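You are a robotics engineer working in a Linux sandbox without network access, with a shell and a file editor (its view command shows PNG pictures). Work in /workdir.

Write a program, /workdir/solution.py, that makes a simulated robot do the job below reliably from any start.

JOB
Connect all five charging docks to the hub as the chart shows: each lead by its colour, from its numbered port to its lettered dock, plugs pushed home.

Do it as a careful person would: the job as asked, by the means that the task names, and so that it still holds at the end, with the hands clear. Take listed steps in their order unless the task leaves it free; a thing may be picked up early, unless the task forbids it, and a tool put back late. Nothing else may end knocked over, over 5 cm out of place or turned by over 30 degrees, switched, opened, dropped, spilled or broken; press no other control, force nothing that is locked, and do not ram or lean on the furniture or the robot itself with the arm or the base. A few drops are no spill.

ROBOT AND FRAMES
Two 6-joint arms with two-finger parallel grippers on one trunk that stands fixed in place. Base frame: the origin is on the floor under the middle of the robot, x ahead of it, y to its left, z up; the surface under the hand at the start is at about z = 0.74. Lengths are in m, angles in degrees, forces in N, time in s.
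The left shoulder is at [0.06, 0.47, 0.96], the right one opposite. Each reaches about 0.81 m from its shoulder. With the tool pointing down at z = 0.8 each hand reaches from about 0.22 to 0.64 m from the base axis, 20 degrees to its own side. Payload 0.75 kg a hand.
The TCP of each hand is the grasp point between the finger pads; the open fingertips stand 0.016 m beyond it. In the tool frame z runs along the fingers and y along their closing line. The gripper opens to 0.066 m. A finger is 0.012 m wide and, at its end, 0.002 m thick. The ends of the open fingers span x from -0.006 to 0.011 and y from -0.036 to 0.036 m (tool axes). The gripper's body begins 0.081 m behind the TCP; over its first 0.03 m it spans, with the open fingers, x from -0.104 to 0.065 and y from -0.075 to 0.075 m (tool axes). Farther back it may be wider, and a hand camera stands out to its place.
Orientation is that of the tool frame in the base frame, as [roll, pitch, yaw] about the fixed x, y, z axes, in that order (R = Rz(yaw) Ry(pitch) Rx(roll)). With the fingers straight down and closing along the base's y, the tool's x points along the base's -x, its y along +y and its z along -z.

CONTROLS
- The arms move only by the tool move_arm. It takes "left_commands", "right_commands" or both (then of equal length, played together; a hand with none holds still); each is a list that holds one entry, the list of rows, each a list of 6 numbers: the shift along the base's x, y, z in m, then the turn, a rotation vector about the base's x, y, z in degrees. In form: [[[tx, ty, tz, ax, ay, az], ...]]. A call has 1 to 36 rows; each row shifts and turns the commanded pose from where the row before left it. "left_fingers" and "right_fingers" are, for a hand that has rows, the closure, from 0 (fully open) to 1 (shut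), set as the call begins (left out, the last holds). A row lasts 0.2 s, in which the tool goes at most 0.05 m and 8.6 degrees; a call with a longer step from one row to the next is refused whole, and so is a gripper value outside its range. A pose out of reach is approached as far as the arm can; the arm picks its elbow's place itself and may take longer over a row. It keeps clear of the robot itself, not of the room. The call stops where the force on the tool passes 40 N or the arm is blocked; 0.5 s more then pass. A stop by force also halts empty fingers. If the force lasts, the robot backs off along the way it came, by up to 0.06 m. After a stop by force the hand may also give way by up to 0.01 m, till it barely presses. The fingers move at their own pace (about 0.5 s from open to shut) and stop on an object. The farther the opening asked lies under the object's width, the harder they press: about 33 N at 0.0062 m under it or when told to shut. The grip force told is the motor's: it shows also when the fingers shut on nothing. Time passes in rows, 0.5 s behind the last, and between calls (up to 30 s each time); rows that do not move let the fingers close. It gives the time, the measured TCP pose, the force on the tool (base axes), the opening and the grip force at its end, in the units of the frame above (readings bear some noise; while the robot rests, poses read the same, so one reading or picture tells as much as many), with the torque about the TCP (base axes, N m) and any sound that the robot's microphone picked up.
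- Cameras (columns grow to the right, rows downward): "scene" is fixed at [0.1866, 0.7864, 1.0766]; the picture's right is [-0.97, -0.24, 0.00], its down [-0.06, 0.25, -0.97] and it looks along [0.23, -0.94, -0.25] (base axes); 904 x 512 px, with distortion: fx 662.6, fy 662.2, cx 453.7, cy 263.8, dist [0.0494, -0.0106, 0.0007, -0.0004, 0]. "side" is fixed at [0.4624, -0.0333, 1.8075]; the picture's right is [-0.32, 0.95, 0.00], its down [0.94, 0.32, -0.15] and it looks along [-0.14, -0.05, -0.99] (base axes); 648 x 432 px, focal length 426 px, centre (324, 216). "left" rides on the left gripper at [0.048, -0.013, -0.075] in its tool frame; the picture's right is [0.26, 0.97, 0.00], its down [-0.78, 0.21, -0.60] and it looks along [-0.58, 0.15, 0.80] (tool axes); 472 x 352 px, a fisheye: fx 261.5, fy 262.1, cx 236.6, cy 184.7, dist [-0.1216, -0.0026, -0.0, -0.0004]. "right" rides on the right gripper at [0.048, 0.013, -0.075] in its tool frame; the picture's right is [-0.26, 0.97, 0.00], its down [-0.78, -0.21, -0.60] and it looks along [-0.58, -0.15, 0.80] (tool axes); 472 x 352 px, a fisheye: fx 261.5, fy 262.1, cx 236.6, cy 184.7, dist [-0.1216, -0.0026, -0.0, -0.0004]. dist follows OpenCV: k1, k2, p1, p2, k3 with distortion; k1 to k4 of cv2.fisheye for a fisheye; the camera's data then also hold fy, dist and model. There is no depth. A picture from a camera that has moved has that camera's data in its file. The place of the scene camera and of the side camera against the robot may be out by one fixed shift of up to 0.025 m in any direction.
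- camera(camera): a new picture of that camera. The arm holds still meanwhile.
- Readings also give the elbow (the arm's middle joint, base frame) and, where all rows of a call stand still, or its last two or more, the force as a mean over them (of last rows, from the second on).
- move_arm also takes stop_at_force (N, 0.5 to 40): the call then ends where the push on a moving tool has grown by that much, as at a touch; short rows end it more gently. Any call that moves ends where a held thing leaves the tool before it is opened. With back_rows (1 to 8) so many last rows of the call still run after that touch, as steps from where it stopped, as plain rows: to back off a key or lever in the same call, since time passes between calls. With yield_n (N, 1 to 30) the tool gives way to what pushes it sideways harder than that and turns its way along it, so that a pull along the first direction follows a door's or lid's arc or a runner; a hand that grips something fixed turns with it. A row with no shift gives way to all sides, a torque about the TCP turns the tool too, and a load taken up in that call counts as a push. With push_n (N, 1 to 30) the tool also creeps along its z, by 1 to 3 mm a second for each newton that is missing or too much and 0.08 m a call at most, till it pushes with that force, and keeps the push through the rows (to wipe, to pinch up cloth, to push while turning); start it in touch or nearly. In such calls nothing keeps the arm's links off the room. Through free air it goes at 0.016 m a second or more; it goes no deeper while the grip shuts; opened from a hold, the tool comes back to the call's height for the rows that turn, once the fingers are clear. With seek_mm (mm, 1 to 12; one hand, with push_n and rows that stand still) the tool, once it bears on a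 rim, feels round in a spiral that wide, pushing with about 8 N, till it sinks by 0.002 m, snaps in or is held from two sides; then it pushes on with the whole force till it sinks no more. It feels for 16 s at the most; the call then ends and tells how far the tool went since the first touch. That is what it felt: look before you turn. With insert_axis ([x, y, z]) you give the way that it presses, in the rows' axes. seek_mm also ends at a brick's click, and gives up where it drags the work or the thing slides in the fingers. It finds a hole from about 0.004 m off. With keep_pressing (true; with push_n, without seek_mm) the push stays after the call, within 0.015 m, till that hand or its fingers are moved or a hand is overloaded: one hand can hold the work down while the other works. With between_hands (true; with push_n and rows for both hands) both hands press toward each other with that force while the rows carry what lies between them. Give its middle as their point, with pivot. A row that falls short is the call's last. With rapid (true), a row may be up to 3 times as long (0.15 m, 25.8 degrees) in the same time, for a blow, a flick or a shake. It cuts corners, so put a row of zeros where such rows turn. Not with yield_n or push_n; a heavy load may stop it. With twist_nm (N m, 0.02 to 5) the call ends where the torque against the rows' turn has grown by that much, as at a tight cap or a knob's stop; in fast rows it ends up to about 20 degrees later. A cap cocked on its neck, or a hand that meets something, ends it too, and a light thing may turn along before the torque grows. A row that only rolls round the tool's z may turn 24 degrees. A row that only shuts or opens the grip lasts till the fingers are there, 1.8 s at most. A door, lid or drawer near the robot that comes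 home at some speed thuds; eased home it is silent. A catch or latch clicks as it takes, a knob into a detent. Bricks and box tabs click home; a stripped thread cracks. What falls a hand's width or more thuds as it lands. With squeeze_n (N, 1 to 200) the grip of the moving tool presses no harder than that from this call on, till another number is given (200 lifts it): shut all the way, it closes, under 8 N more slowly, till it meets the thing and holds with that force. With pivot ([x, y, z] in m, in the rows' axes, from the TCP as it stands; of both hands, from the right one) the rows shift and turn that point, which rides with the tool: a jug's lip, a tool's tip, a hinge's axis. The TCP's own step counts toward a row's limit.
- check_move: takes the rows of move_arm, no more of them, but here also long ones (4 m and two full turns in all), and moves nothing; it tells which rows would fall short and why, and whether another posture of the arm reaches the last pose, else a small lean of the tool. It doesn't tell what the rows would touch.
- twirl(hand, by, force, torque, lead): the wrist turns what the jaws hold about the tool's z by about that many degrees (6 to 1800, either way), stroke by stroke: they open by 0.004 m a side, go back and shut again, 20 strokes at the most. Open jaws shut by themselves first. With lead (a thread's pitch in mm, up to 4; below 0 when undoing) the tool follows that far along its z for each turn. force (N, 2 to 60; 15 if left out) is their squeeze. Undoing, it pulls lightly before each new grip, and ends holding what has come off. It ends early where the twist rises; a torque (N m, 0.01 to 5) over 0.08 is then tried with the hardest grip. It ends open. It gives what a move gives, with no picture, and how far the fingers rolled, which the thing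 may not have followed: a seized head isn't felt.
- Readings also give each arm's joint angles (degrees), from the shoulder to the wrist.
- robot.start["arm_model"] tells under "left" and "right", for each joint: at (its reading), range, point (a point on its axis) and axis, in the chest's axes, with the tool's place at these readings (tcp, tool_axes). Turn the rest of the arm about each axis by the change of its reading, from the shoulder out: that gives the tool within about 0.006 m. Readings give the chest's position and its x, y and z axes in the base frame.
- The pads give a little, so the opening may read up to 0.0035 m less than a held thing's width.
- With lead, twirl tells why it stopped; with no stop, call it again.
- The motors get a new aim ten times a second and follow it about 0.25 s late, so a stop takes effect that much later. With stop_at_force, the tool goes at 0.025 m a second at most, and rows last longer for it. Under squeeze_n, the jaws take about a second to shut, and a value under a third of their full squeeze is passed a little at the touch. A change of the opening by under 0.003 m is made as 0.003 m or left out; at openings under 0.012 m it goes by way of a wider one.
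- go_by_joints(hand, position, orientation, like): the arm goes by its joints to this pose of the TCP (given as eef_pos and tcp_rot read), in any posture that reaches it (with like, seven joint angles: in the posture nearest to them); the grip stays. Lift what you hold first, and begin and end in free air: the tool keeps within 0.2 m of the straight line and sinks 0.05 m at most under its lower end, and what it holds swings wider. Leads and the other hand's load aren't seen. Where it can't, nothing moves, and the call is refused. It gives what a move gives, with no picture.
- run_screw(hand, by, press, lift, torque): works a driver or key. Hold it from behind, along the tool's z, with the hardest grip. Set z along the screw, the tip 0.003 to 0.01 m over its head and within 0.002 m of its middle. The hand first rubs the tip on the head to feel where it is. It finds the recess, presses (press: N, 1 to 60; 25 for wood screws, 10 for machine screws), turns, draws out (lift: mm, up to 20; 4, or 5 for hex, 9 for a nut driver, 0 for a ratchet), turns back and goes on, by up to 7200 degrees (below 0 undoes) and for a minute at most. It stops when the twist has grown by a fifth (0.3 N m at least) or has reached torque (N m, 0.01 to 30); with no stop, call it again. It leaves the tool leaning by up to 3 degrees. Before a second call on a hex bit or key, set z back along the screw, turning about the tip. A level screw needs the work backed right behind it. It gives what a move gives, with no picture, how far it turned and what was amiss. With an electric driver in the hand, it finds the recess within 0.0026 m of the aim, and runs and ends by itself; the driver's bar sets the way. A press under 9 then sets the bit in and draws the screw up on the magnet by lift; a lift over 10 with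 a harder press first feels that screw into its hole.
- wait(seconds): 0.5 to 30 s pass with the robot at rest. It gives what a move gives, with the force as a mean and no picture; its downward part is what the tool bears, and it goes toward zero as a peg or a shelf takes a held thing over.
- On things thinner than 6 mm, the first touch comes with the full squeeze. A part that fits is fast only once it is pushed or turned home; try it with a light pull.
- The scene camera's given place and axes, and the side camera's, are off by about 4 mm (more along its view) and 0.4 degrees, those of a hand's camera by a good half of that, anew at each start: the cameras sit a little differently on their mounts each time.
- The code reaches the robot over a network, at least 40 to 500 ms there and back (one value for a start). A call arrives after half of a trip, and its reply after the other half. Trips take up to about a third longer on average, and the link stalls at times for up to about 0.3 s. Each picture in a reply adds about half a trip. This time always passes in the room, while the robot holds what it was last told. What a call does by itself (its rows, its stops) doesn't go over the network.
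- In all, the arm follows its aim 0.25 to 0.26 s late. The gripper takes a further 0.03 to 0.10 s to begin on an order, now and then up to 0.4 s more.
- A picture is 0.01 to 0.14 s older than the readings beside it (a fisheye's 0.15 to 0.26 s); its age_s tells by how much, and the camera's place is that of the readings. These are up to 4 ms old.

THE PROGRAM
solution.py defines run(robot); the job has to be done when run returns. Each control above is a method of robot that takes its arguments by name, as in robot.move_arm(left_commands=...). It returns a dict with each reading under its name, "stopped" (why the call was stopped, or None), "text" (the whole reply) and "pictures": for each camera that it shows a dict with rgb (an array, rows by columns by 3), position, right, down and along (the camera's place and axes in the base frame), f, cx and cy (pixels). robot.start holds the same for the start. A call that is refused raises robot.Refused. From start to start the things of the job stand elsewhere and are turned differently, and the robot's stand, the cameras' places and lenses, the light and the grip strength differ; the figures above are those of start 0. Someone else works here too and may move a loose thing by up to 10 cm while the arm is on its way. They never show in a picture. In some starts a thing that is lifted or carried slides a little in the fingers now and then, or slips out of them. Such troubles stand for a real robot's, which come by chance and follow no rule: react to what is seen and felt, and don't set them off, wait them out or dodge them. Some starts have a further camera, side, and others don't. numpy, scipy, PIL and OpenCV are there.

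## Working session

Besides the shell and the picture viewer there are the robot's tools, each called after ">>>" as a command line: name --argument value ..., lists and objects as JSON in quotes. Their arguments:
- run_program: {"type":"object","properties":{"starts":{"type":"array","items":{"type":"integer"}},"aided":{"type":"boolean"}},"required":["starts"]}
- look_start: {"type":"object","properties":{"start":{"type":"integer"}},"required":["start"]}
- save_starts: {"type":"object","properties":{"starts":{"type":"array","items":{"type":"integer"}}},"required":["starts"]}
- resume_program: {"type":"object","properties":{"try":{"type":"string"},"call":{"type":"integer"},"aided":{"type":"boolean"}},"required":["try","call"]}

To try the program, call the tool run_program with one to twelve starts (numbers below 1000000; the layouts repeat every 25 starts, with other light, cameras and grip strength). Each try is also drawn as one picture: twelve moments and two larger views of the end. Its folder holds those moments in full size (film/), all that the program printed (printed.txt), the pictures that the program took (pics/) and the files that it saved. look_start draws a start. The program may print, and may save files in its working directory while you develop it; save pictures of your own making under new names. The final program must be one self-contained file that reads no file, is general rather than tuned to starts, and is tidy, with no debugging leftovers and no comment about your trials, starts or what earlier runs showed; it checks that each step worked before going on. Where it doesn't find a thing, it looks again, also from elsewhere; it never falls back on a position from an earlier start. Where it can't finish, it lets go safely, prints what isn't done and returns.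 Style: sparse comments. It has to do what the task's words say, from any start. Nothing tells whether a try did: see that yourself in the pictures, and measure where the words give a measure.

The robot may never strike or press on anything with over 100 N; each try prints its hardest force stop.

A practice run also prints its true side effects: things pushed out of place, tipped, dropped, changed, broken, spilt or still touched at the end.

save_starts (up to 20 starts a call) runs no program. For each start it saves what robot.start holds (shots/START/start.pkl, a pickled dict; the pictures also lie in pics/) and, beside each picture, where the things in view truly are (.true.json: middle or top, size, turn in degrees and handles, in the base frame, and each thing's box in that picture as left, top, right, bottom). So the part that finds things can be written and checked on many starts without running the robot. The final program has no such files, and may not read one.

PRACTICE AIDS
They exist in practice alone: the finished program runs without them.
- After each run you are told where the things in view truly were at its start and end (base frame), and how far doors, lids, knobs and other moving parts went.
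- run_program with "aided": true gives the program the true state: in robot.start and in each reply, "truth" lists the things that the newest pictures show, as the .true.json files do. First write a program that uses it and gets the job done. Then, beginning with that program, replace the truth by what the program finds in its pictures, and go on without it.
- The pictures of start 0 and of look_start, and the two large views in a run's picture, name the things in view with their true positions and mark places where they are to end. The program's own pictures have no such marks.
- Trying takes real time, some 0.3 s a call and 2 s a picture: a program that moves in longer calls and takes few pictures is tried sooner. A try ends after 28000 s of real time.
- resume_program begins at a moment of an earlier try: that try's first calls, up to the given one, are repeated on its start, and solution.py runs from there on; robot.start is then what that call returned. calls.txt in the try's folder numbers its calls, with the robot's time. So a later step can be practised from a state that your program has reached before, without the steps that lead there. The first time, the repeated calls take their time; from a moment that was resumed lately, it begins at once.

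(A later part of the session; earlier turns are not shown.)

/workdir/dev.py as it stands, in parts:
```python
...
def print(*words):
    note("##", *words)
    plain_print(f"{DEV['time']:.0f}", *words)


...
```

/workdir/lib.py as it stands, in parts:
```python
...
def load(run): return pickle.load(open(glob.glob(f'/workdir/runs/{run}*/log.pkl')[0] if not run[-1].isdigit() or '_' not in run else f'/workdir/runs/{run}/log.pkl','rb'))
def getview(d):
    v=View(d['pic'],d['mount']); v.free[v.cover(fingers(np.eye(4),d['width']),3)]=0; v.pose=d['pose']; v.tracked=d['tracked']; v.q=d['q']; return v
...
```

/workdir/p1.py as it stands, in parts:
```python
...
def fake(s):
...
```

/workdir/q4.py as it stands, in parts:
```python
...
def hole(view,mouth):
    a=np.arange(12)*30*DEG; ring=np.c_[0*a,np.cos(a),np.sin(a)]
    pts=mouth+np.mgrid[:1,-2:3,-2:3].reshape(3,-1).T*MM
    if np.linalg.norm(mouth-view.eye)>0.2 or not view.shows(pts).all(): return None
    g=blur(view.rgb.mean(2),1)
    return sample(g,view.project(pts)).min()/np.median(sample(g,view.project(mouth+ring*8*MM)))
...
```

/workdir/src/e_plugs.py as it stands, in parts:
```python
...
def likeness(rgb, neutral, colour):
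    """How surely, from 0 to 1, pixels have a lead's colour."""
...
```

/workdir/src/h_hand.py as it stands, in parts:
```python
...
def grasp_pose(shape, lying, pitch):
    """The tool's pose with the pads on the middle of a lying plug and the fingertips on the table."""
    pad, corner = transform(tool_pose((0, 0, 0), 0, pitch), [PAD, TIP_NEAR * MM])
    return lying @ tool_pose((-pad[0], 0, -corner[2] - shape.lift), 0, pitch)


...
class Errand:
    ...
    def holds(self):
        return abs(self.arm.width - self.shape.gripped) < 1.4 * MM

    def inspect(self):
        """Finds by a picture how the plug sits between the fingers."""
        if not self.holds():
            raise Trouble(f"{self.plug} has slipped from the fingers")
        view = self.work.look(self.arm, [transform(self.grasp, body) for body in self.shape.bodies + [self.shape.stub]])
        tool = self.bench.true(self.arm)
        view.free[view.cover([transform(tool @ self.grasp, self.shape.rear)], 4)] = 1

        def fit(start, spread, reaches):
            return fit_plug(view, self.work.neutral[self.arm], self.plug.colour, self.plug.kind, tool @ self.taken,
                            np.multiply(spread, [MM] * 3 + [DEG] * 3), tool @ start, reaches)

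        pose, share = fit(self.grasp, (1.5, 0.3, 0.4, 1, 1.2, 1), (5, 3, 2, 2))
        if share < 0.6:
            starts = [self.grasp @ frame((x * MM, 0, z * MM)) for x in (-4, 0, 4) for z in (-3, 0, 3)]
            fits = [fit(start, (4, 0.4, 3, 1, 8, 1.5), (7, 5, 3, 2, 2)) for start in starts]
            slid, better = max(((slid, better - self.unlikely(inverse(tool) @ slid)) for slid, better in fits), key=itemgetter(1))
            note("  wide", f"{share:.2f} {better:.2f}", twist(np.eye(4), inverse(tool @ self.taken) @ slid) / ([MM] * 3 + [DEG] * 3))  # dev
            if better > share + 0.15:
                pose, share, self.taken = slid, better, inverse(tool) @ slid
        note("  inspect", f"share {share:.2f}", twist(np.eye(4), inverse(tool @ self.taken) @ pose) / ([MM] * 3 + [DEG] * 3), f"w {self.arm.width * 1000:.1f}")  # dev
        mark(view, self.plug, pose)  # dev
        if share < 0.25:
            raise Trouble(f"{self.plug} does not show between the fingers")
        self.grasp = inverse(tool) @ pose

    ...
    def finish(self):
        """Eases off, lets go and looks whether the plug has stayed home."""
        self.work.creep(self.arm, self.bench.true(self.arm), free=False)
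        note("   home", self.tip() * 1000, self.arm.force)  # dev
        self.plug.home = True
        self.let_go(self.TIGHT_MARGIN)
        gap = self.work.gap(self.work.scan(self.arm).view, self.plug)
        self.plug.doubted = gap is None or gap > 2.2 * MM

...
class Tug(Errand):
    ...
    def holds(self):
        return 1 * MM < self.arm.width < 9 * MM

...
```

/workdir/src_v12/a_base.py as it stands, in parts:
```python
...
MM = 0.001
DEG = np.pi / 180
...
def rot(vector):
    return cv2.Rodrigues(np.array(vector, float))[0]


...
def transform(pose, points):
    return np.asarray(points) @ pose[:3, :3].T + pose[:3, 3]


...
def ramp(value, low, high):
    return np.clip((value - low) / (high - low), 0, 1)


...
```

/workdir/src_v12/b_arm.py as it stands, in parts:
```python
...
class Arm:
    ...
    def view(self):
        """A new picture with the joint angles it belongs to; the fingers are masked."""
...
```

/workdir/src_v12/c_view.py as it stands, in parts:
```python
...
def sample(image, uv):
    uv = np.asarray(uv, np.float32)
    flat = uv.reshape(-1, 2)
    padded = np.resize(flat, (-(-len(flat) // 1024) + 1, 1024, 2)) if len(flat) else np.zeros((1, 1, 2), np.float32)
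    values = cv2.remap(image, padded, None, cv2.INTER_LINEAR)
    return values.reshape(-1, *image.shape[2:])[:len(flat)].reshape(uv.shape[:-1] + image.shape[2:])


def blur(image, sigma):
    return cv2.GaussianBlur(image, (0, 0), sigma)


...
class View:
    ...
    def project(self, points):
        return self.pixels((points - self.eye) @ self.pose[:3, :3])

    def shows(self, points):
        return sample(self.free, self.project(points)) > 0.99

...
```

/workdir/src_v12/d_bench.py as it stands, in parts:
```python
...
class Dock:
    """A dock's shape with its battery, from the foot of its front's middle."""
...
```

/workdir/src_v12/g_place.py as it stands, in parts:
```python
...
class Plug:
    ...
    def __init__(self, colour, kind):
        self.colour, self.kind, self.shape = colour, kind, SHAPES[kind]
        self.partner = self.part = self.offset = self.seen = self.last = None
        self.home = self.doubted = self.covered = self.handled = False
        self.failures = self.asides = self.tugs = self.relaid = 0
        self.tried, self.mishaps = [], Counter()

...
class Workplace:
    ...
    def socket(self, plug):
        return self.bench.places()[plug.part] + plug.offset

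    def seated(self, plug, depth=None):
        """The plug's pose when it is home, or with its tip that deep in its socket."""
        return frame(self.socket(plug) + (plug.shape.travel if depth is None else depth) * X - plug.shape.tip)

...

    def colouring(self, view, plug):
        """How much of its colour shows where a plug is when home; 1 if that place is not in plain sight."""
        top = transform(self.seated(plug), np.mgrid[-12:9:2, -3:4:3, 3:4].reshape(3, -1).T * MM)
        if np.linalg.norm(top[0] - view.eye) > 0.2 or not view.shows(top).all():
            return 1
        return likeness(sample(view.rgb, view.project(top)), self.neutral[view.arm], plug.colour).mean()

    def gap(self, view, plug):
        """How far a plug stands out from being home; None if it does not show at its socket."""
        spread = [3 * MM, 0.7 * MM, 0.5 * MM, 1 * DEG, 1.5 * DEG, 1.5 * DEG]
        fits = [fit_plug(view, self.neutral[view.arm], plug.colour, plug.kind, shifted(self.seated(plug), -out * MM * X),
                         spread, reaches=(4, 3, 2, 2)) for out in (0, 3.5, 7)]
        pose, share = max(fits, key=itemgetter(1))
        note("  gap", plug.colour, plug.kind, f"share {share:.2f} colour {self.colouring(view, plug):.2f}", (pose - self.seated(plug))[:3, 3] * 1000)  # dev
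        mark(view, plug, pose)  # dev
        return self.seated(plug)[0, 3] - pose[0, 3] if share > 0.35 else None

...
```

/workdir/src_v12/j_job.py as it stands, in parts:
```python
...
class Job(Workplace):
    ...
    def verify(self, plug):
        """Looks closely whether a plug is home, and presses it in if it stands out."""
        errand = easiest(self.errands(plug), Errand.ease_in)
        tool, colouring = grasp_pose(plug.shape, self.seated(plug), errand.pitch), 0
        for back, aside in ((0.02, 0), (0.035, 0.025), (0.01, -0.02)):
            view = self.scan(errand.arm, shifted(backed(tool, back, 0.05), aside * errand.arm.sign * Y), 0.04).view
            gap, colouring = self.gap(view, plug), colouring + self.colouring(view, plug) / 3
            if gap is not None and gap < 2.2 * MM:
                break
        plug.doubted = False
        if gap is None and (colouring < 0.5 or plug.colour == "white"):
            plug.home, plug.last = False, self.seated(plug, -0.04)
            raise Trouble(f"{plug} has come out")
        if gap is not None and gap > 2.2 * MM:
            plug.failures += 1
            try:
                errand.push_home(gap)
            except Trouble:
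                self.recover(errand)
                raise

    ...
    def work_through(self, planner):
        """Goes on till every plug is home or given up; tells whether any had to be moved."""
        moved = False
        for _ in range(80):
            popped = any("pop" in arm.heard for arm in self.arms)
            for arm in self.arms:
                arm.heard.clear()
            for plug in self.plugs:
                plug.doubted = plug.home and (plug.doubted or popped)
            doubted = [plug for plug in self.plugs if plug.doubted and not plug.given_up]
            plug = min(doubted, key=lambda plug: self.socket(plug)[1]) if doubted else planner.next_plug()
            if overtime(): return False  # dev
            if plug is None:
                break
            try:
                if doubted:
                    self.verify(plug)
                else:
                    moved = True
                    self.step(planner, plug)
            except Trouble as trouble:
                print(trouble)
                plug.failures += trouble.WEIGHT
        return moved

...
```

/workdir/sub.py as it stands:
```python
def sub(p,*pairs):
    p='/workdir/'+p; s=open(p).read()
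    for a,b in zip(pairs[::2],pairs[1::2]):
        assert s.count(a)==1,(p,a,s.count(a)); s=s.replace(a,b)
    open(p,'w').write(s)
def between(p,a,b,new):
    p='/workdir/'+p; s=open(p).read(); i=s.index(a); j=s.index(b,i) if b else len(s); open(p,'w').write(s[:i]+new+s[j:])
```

```bash
cd /workdir && python3 - <<'E'
from sub import *
between('src/g_place.py',"    def colouring(self, view, plug):","    def gap(self, view, plug):",
'''    def presence(self, view, plug):
        """How surely, from 0 to 1, a plug is in its socket; None if that place is not in plain sight.

        A coloured plug shows by its colour, a white one on a white dock by hiding the dark hole.
        """
        top = transform(self.seated(plug), np.mgrid[-12:9:2, -3:4:3, 3:4].reshape(3, -1).T * MM)
        mouth = self.socket(plug) + np.mgrid[:1, -2:3, -2:3].reshape(3, -1).T * MM
        if np.linalg.norm(top[0] - view.eye) > 0.2 or not view.shows(mouth if plug.colour == "white" else top).all():
            return None
        if plug.colour != "white":
            return likeness(sample(view.rgb, view.project(top)), self.neutral[view.arm], plug.colour).mean()
        ring = self.socket(plug) + np.array([rot(angle * X) @ Y for angle in np.arange(12) * 30 * DEG]) * 8 * MM
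        inner, outer = (sample(blur(view.rgb.mean(2), 1), view.project(points)) for points in (mouth, ring))
        return float(plug.kind == Dock.KIND and inner.min() > 0.48 * np.median(outer))

''')
sub('src/g_place.py','''f"share {share:.2f} colour {self.colouring(view, plug):.2f}"''','''f"share {share:.2f} colour {self.presence(view, plug)}"''',
"self.home = self.doubted = self.covered = self.handled = False","self.home = self.pressed = self.doubted = self.covered = self.handled = False")
sub('src/j_job.py',"tool, colouring = grasp_pose(plug.shape, self.seated(plug), errand.pitch), 0","tool, signs = grasp_pose(plug.shape, self.seated(plug), errand.pitch), []",
"""            gap, colouring = self.gap(view, plug), colouring + self.colouring(view, plug) / 3
""","""            gap, signs = self.gap(view, plug), signs + [self.presence(view, plug)]
""",
"""        plug.doubted = False
        if gap is None and (colouring < 0.5 or plug.colour == "white"):
""","""        plug.doubted, signs = False, [sign for sign in signs if sign is not None]
        if gap is None and np.mean(signs or [plug.pressed]) < 0.5:
""",
"""        if gap is not None and gap > 2.2 * MM:
            plug.failures += 1
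""","""        if gap is None:
            gap = 0 if plug.pressed else 3 * MM
        if gap > 2.2 * MM:
            plug.failures += 1
""",
"""                plug.doubted = plug.home and (plug.doubted or popped)
""","""                plug.doubted, plug.pressed = plug.home and (plug.doubted or popped), plug.pressed and not popped
""")
sub('src/h_hand.py',"""        self.plug.home = True
""","""        self.plug.home, self.plug.pressed = True, "snap" in self.arm.heard or self.holds()
""",
"""        if share < 0.25:
""","""        if share < (0.15 if self.plug.colour == "white" else 0.25):
""")
E
grep -n "colouring" src/*.py; grep -n "def socket" -A4 src/g_place.py; for r in 043_start318 043_start343; do bash lg.sh $r | sed -E 's/\.[0-9]//g; s/ via /→/' | cut -c1-50 | tr '\n' '|'; echo; done; python3 ov.py 3 043_start318:15,17,19,20,21,22,23,24,25
```

```text
src/g_place.py:195:            if plug.home and plan.view.tracked and self.colouring(plan.view, plug) < 0.25:
51:    def socket(self, plug):
52-        return self.bench.places()[plug.part] + plug.offset
53-
54-    def seated(self, plug, depth=None):
55-        """The plug's pose when it is home, or with its tip that deep in its socket."""
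== 043_start318||rf 2 L22 473 135 4→360, 216, 43 @0|rr A L15 485 47 0→300, 206, -31 @1|yf 1 L22 485 91 -3 @2|yr C L28 472 3 -5→320, -43, -70 @3|wf 5 R22 468 -95 -4→440, -133, 0 @4|yr C R22 322 -45 -72 @5|wf 5 R22 449 -134 -5→320, 26, 53 @6|br B R22 382 -190 -8→300, -233, -11 @7|wr E R22 466 -185 -3→320, -53, 0 @8|wf 5 L28 313 21 15 @9|bf 4 R22 396 -103 -8→400, -293, 0 @10|wr E R22 322 -51 0 @11|gf 3 L15 467 305 -28→440, 396, 0 @12|gr D L0 426 226 -29→300, 376, -51 @13|rf 2 L15 356 224 -32 @14|rr A L15 303 204 -28|## rr is not where it was|rr A L22 299 164 -89 @15|gr D L0 296 379 -52→320, 146, -48 @16|gf 3 L15 434 400 -36→320, 216, 0 @17|gr D L22 315 150 -16→320, -63, -25 @18|gf 3 L22 321 218 -8 @19|gr D R22 322 -64 -28 @20|br B R22 299 -233 -17→320, 46, 52 @21|bf 4 R22 395 -288 -37→295, -13, 0|## bf is not where it was|bf 4 R22 387 -258 -61→295, -13, 0|## !! Rhand out of reach, approached as far as the|## the Rarm was stopped: out of reach|bf 4 R15 402 -244 -41→295, -13, 0 @22|bf 4 L22 295 -11 3 @23|br B L22 305 50 3 @24|## calls 585 time 818 cpu 87||
== 043_start343||rf 2 L22 474 132 4→361, 212, 43 @0|rr A L15 486 43 0→301, 203, -32 @1|yf 1 L22 485 89 -3 @2|yr C L28 471 1 -5→321, -26, -70 @3|wf 5 R22 469 -99 -5→441, -146, 0 @4|yr C R15 321 -27 -69|## yr does not go into its socket|yr C R15 320 -22 -72 @5|wf 5 R22 445 -148 -13→321, 44 , 55 @6|br B R22 384 -193 -8→301, -235, -12 @7|wr E R22 465 -188 -5→321, -55, 0 @8|wf 5 L28 309 27 20 @9|bf 4 R22 398 -105 -8→401, -295, 0 @10|wr E R22 324 -56 1 @11|gf 3 L15 467 303 -28→441, 394, 0 @12|gr D L0 427 225 -29→301, 384, -55 @13|rf 2 L15 353 223 -36 @14|rr A L8 303 201 -31|## rr does not show close by|rr A L22 297 167 -96 @15|gr D L0 300 386 -53→321, 154, -46 @16|gf 3 L22 434 397 -41→321, 224, 0 @17|gr D L22 317 159 -17→321, -55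, -25 @18|gf 3 L22 322 223 -8 @19|gr D R22 320 -57 -31 @20|br B R22 301 -235 -17→321, 44, 52 @21|bf 4 R22 395 -290 -37→296, -25, 0|## bf is not where it was|bf 4 R22 385 -258 -60→296, -25, 0|## !! Rhand out of reach, approached as far as the|## the Rarm was stopped: out of reach|bf 4 R15 392 -248 -44→296, -25, 0 @22|br B L22 308 41 5→321, 254, 19 @23|bf 4 L22 297 -23 5 @24|br B L22 321 255 23 @25|## calls 651 time 919 cpu 95||Traceback (most recent call last):
  File "/workdir/ov.py", line 8, in <module>
    im=cv2.remap(np.ascontiguousarray(O[i][...,::-1]),np.float32(u),np.float32(v),cv2.INTER_CUBIC); cv2.putText(im,f'{run[4:]}:{i}',(4,250),0,0.5,(0,255,255),2); im[:2]=0; im[:,:2]=0; ims.append(im)
                                      ~^^^
IndexError: list index out of range
```

View /workdir/v/b.png

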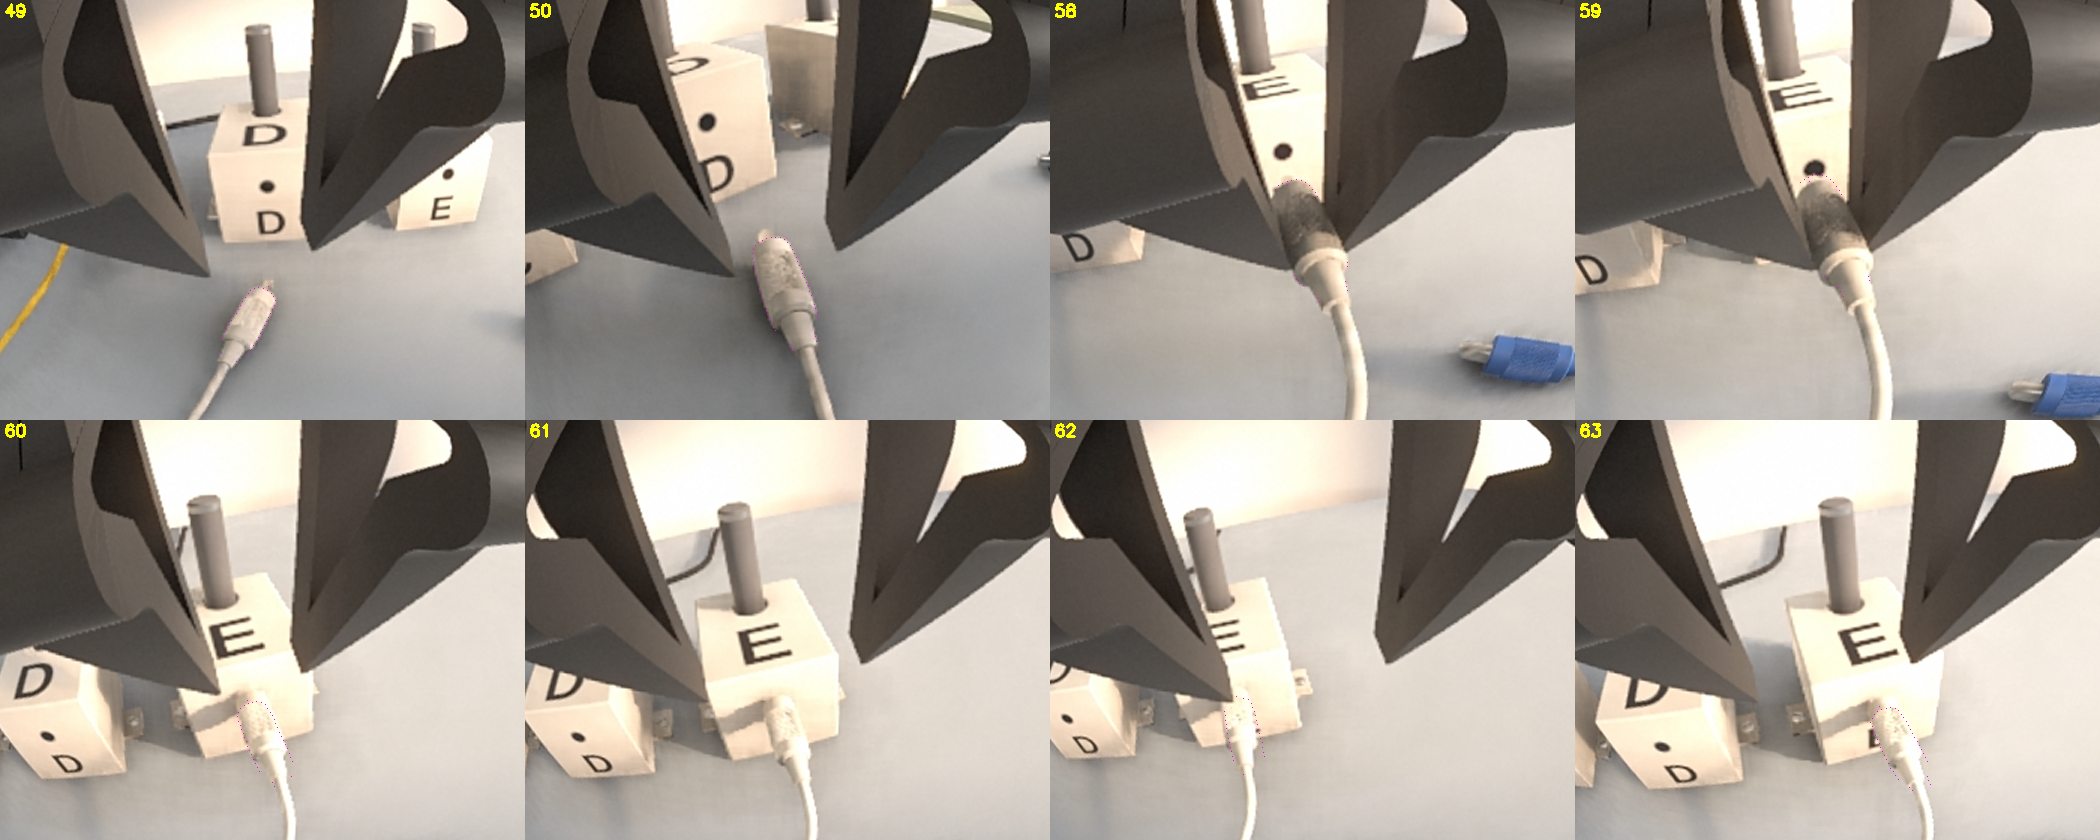

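```bash
cd /workdir && sed -n 186,198p src/g_place.py && python3 - <<'E'
from sub import *
between('src/g_place.py',"    def presence(self, view, plug):","    def gap(self, view, plug):",
'''    def presence(self, view, plug):
        """How surely, from 0 to 1, a plug is in its socket; nan if that place is not in plain sight.

        A plug shows by its colour, but a white one on a white dock by hiding the dark hole.
        """
        camouflaged = plug.colour == "white" and plug.kind == Dock.KIND
        top = transform(self.seated(plug), np.mgrid[-12:9:2, -3:4:3, 3:4].reshape(3, -1).T * MM)
        mouth = self.socket(plug) + np.mgrid[:1, -2:3, -2:3].reshape(3, -1).T * MM
        if np.linalg.norm(top[0] - view.eye) > 0.2 or not view.shows(mouth if camouflaged else top).all():
            return np.nan
        if not camouflaged:
            return likeness(sample(view.rgb, view.project(top)), self.neutral[view.arm], plug.colour).mean()
        ring = self.socket(plug) + np.array([rot(angle * X) @ Y for angle in np.arange(12) * 30 * DEG]) * 8 * MM
        inner, outer = (sample(blur(view.rgb.mean(2), 1), view.project(points)) for points in (mouth, ring))
        return float(inner.min() > 0.48 * np.median(outer))

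''')
sub('src/g_place.py',"self.colouring(plan.view, plug) < 0.25","self.presence(plan.view, plug) < 0.25","colour {self.presence(view, plug)}","colour {self.presence(view, plug):.2f}")
sub('src/j_job.py',"if sign is not None]","if not np.isnan(sign)]")
E
cat > q5.py <<'E'
exec(open('/workdir/p1.py').read().split("if __name__")[0])
R={(k,h):[] for k in ('flat','round') for h in (0,1)}; bad=[]
for r in sorted(glob.glob('runs/0[34][0-9]_start*/log.pkl'))[-14:]:
    D=pickle.load(open(r,'rb')); job=fake(2); W={p.kind:p for p in job.plugs if p.colour=='white'}
    for i,d in enumerate(D['views']):
        if len(d['places'])<6 or not d['tracked'] or d['neutral'] is None: continue
        pl=d['places']; P=np.r_[pl[:1],pl[1:][np.argsort(-pl[1:,1])]]; job.bench.places=lambda P=P:P; v=None
        for k,p in W.items():
            if np.linalg.norm(job.socket(p)-d['pose'][:3,3])>0.21: continue
            v=v or getview(d); v.arm=0; job.neutral[0]=d['neutral']; h=int(('white',k) in d['home']); x=job.presence(v,p)
            held=any(m[:2]==('white',k) for m in d['marks']) and not h
            if not np.isnan(x) and not held:
                R[k,h].append(x)
                if (x>0.5)!=h and not('271' in r and i>63): bad.append((r[5:17],i,k,h,round(float(x),2)))
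for k,x in R.items(): print(k,len(x),np.round(np.percentile(x,[0,2,10,50,90,98,100]),2).tolist())
print(len(bad),bad[:30])
E
python3 q5.py
```

```text
        sight = unit(sighting.place - view.eye)
        return any(np.linalg.norm(np.cross(self.seated(plug)[:3, 3] - view.eye, sight)) < 0.02
                   for plug in self.plugs if plug.home and plug.colour == sighting.colour)

    def scan(self, arm, pose=None, opening=None):
        if pose is not None:
            self.travel(arm, pose, opening)
        plan = self.chart_table(self.look(arm))
        for plug in self.plugs:
            if plug.home and plan.view.tracked and self.colouring(plan.view, plug) < 0.25:
                plug.doubted = True
        return plan

('flat', 0) 99 [0.0, 0.0, 0.0, 0.01, 0.4, 0.57, 0.62]
('flat', 1) 146 [0.91, 1.0, 1.0, 1.0, 1.0, 1.0, 1.0]
('round', 0) 6 [0.0, 0.0, 0.0, 0.0, 0.0, 0.0, 0.0]
('round', 1) 63 [1.0, 1.0, 1.0, 1.0, 1.0, 1.0, 1.0]
7 [('040_start211', 31, 'flat', 0, 0.54), ('042_start268', 29, 'flat', 0, 0.52), ('042_start293', 30, 'flat', 0, 0.53), ('043_start271', 16, 'flat', 0, 0.57), ('043_start271', 23, 'flat', 0, 0.62), ('043_start271', 24, 'flat', 0, 0.55), ('043_start343', 29, 'flat', 0, 0.57)]
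```

```bash
cd /workdir && python3 - <<'E'
from sub import *
sub('src/g_place.py',"""            return likeness(sample(view.rgb, view.project(top)), self.neutral[view.arm], plug.colour).mean()
""","""            share = likeness(sample(view.rgb, view.project(top)), self.neutral[view.arm], plug.colour).mean()
            return ramp(share, 0.65, 0.85) if plug.colour == "white" else share
""")
E
python3 q5.py; python3 build.py final; python3 unused.py; cp -r src src_v13; python3 build.py
```

```text
('flat', 0) 99 [0.0, 0.0, 0.0, 0.0, 0.0, 0.0, 0.0]
('flat', 1) 146 [1.0, 1.0, 1.0, 1.0, 1.0, 1.0, 1.0]
('round', 0) 6 [0.0, 0.0, 0.0, 0.0, 0.0, 0.0, 0.0]
('round', 1) 63 [1.0, 1.0, 1.0, 1.0, 1.0, 1.0, 1.0]
0 []
2290 lines
def __str__ 1096
attrs set()
undef set()
['__str__']
maxlen 139
2405 lines
```

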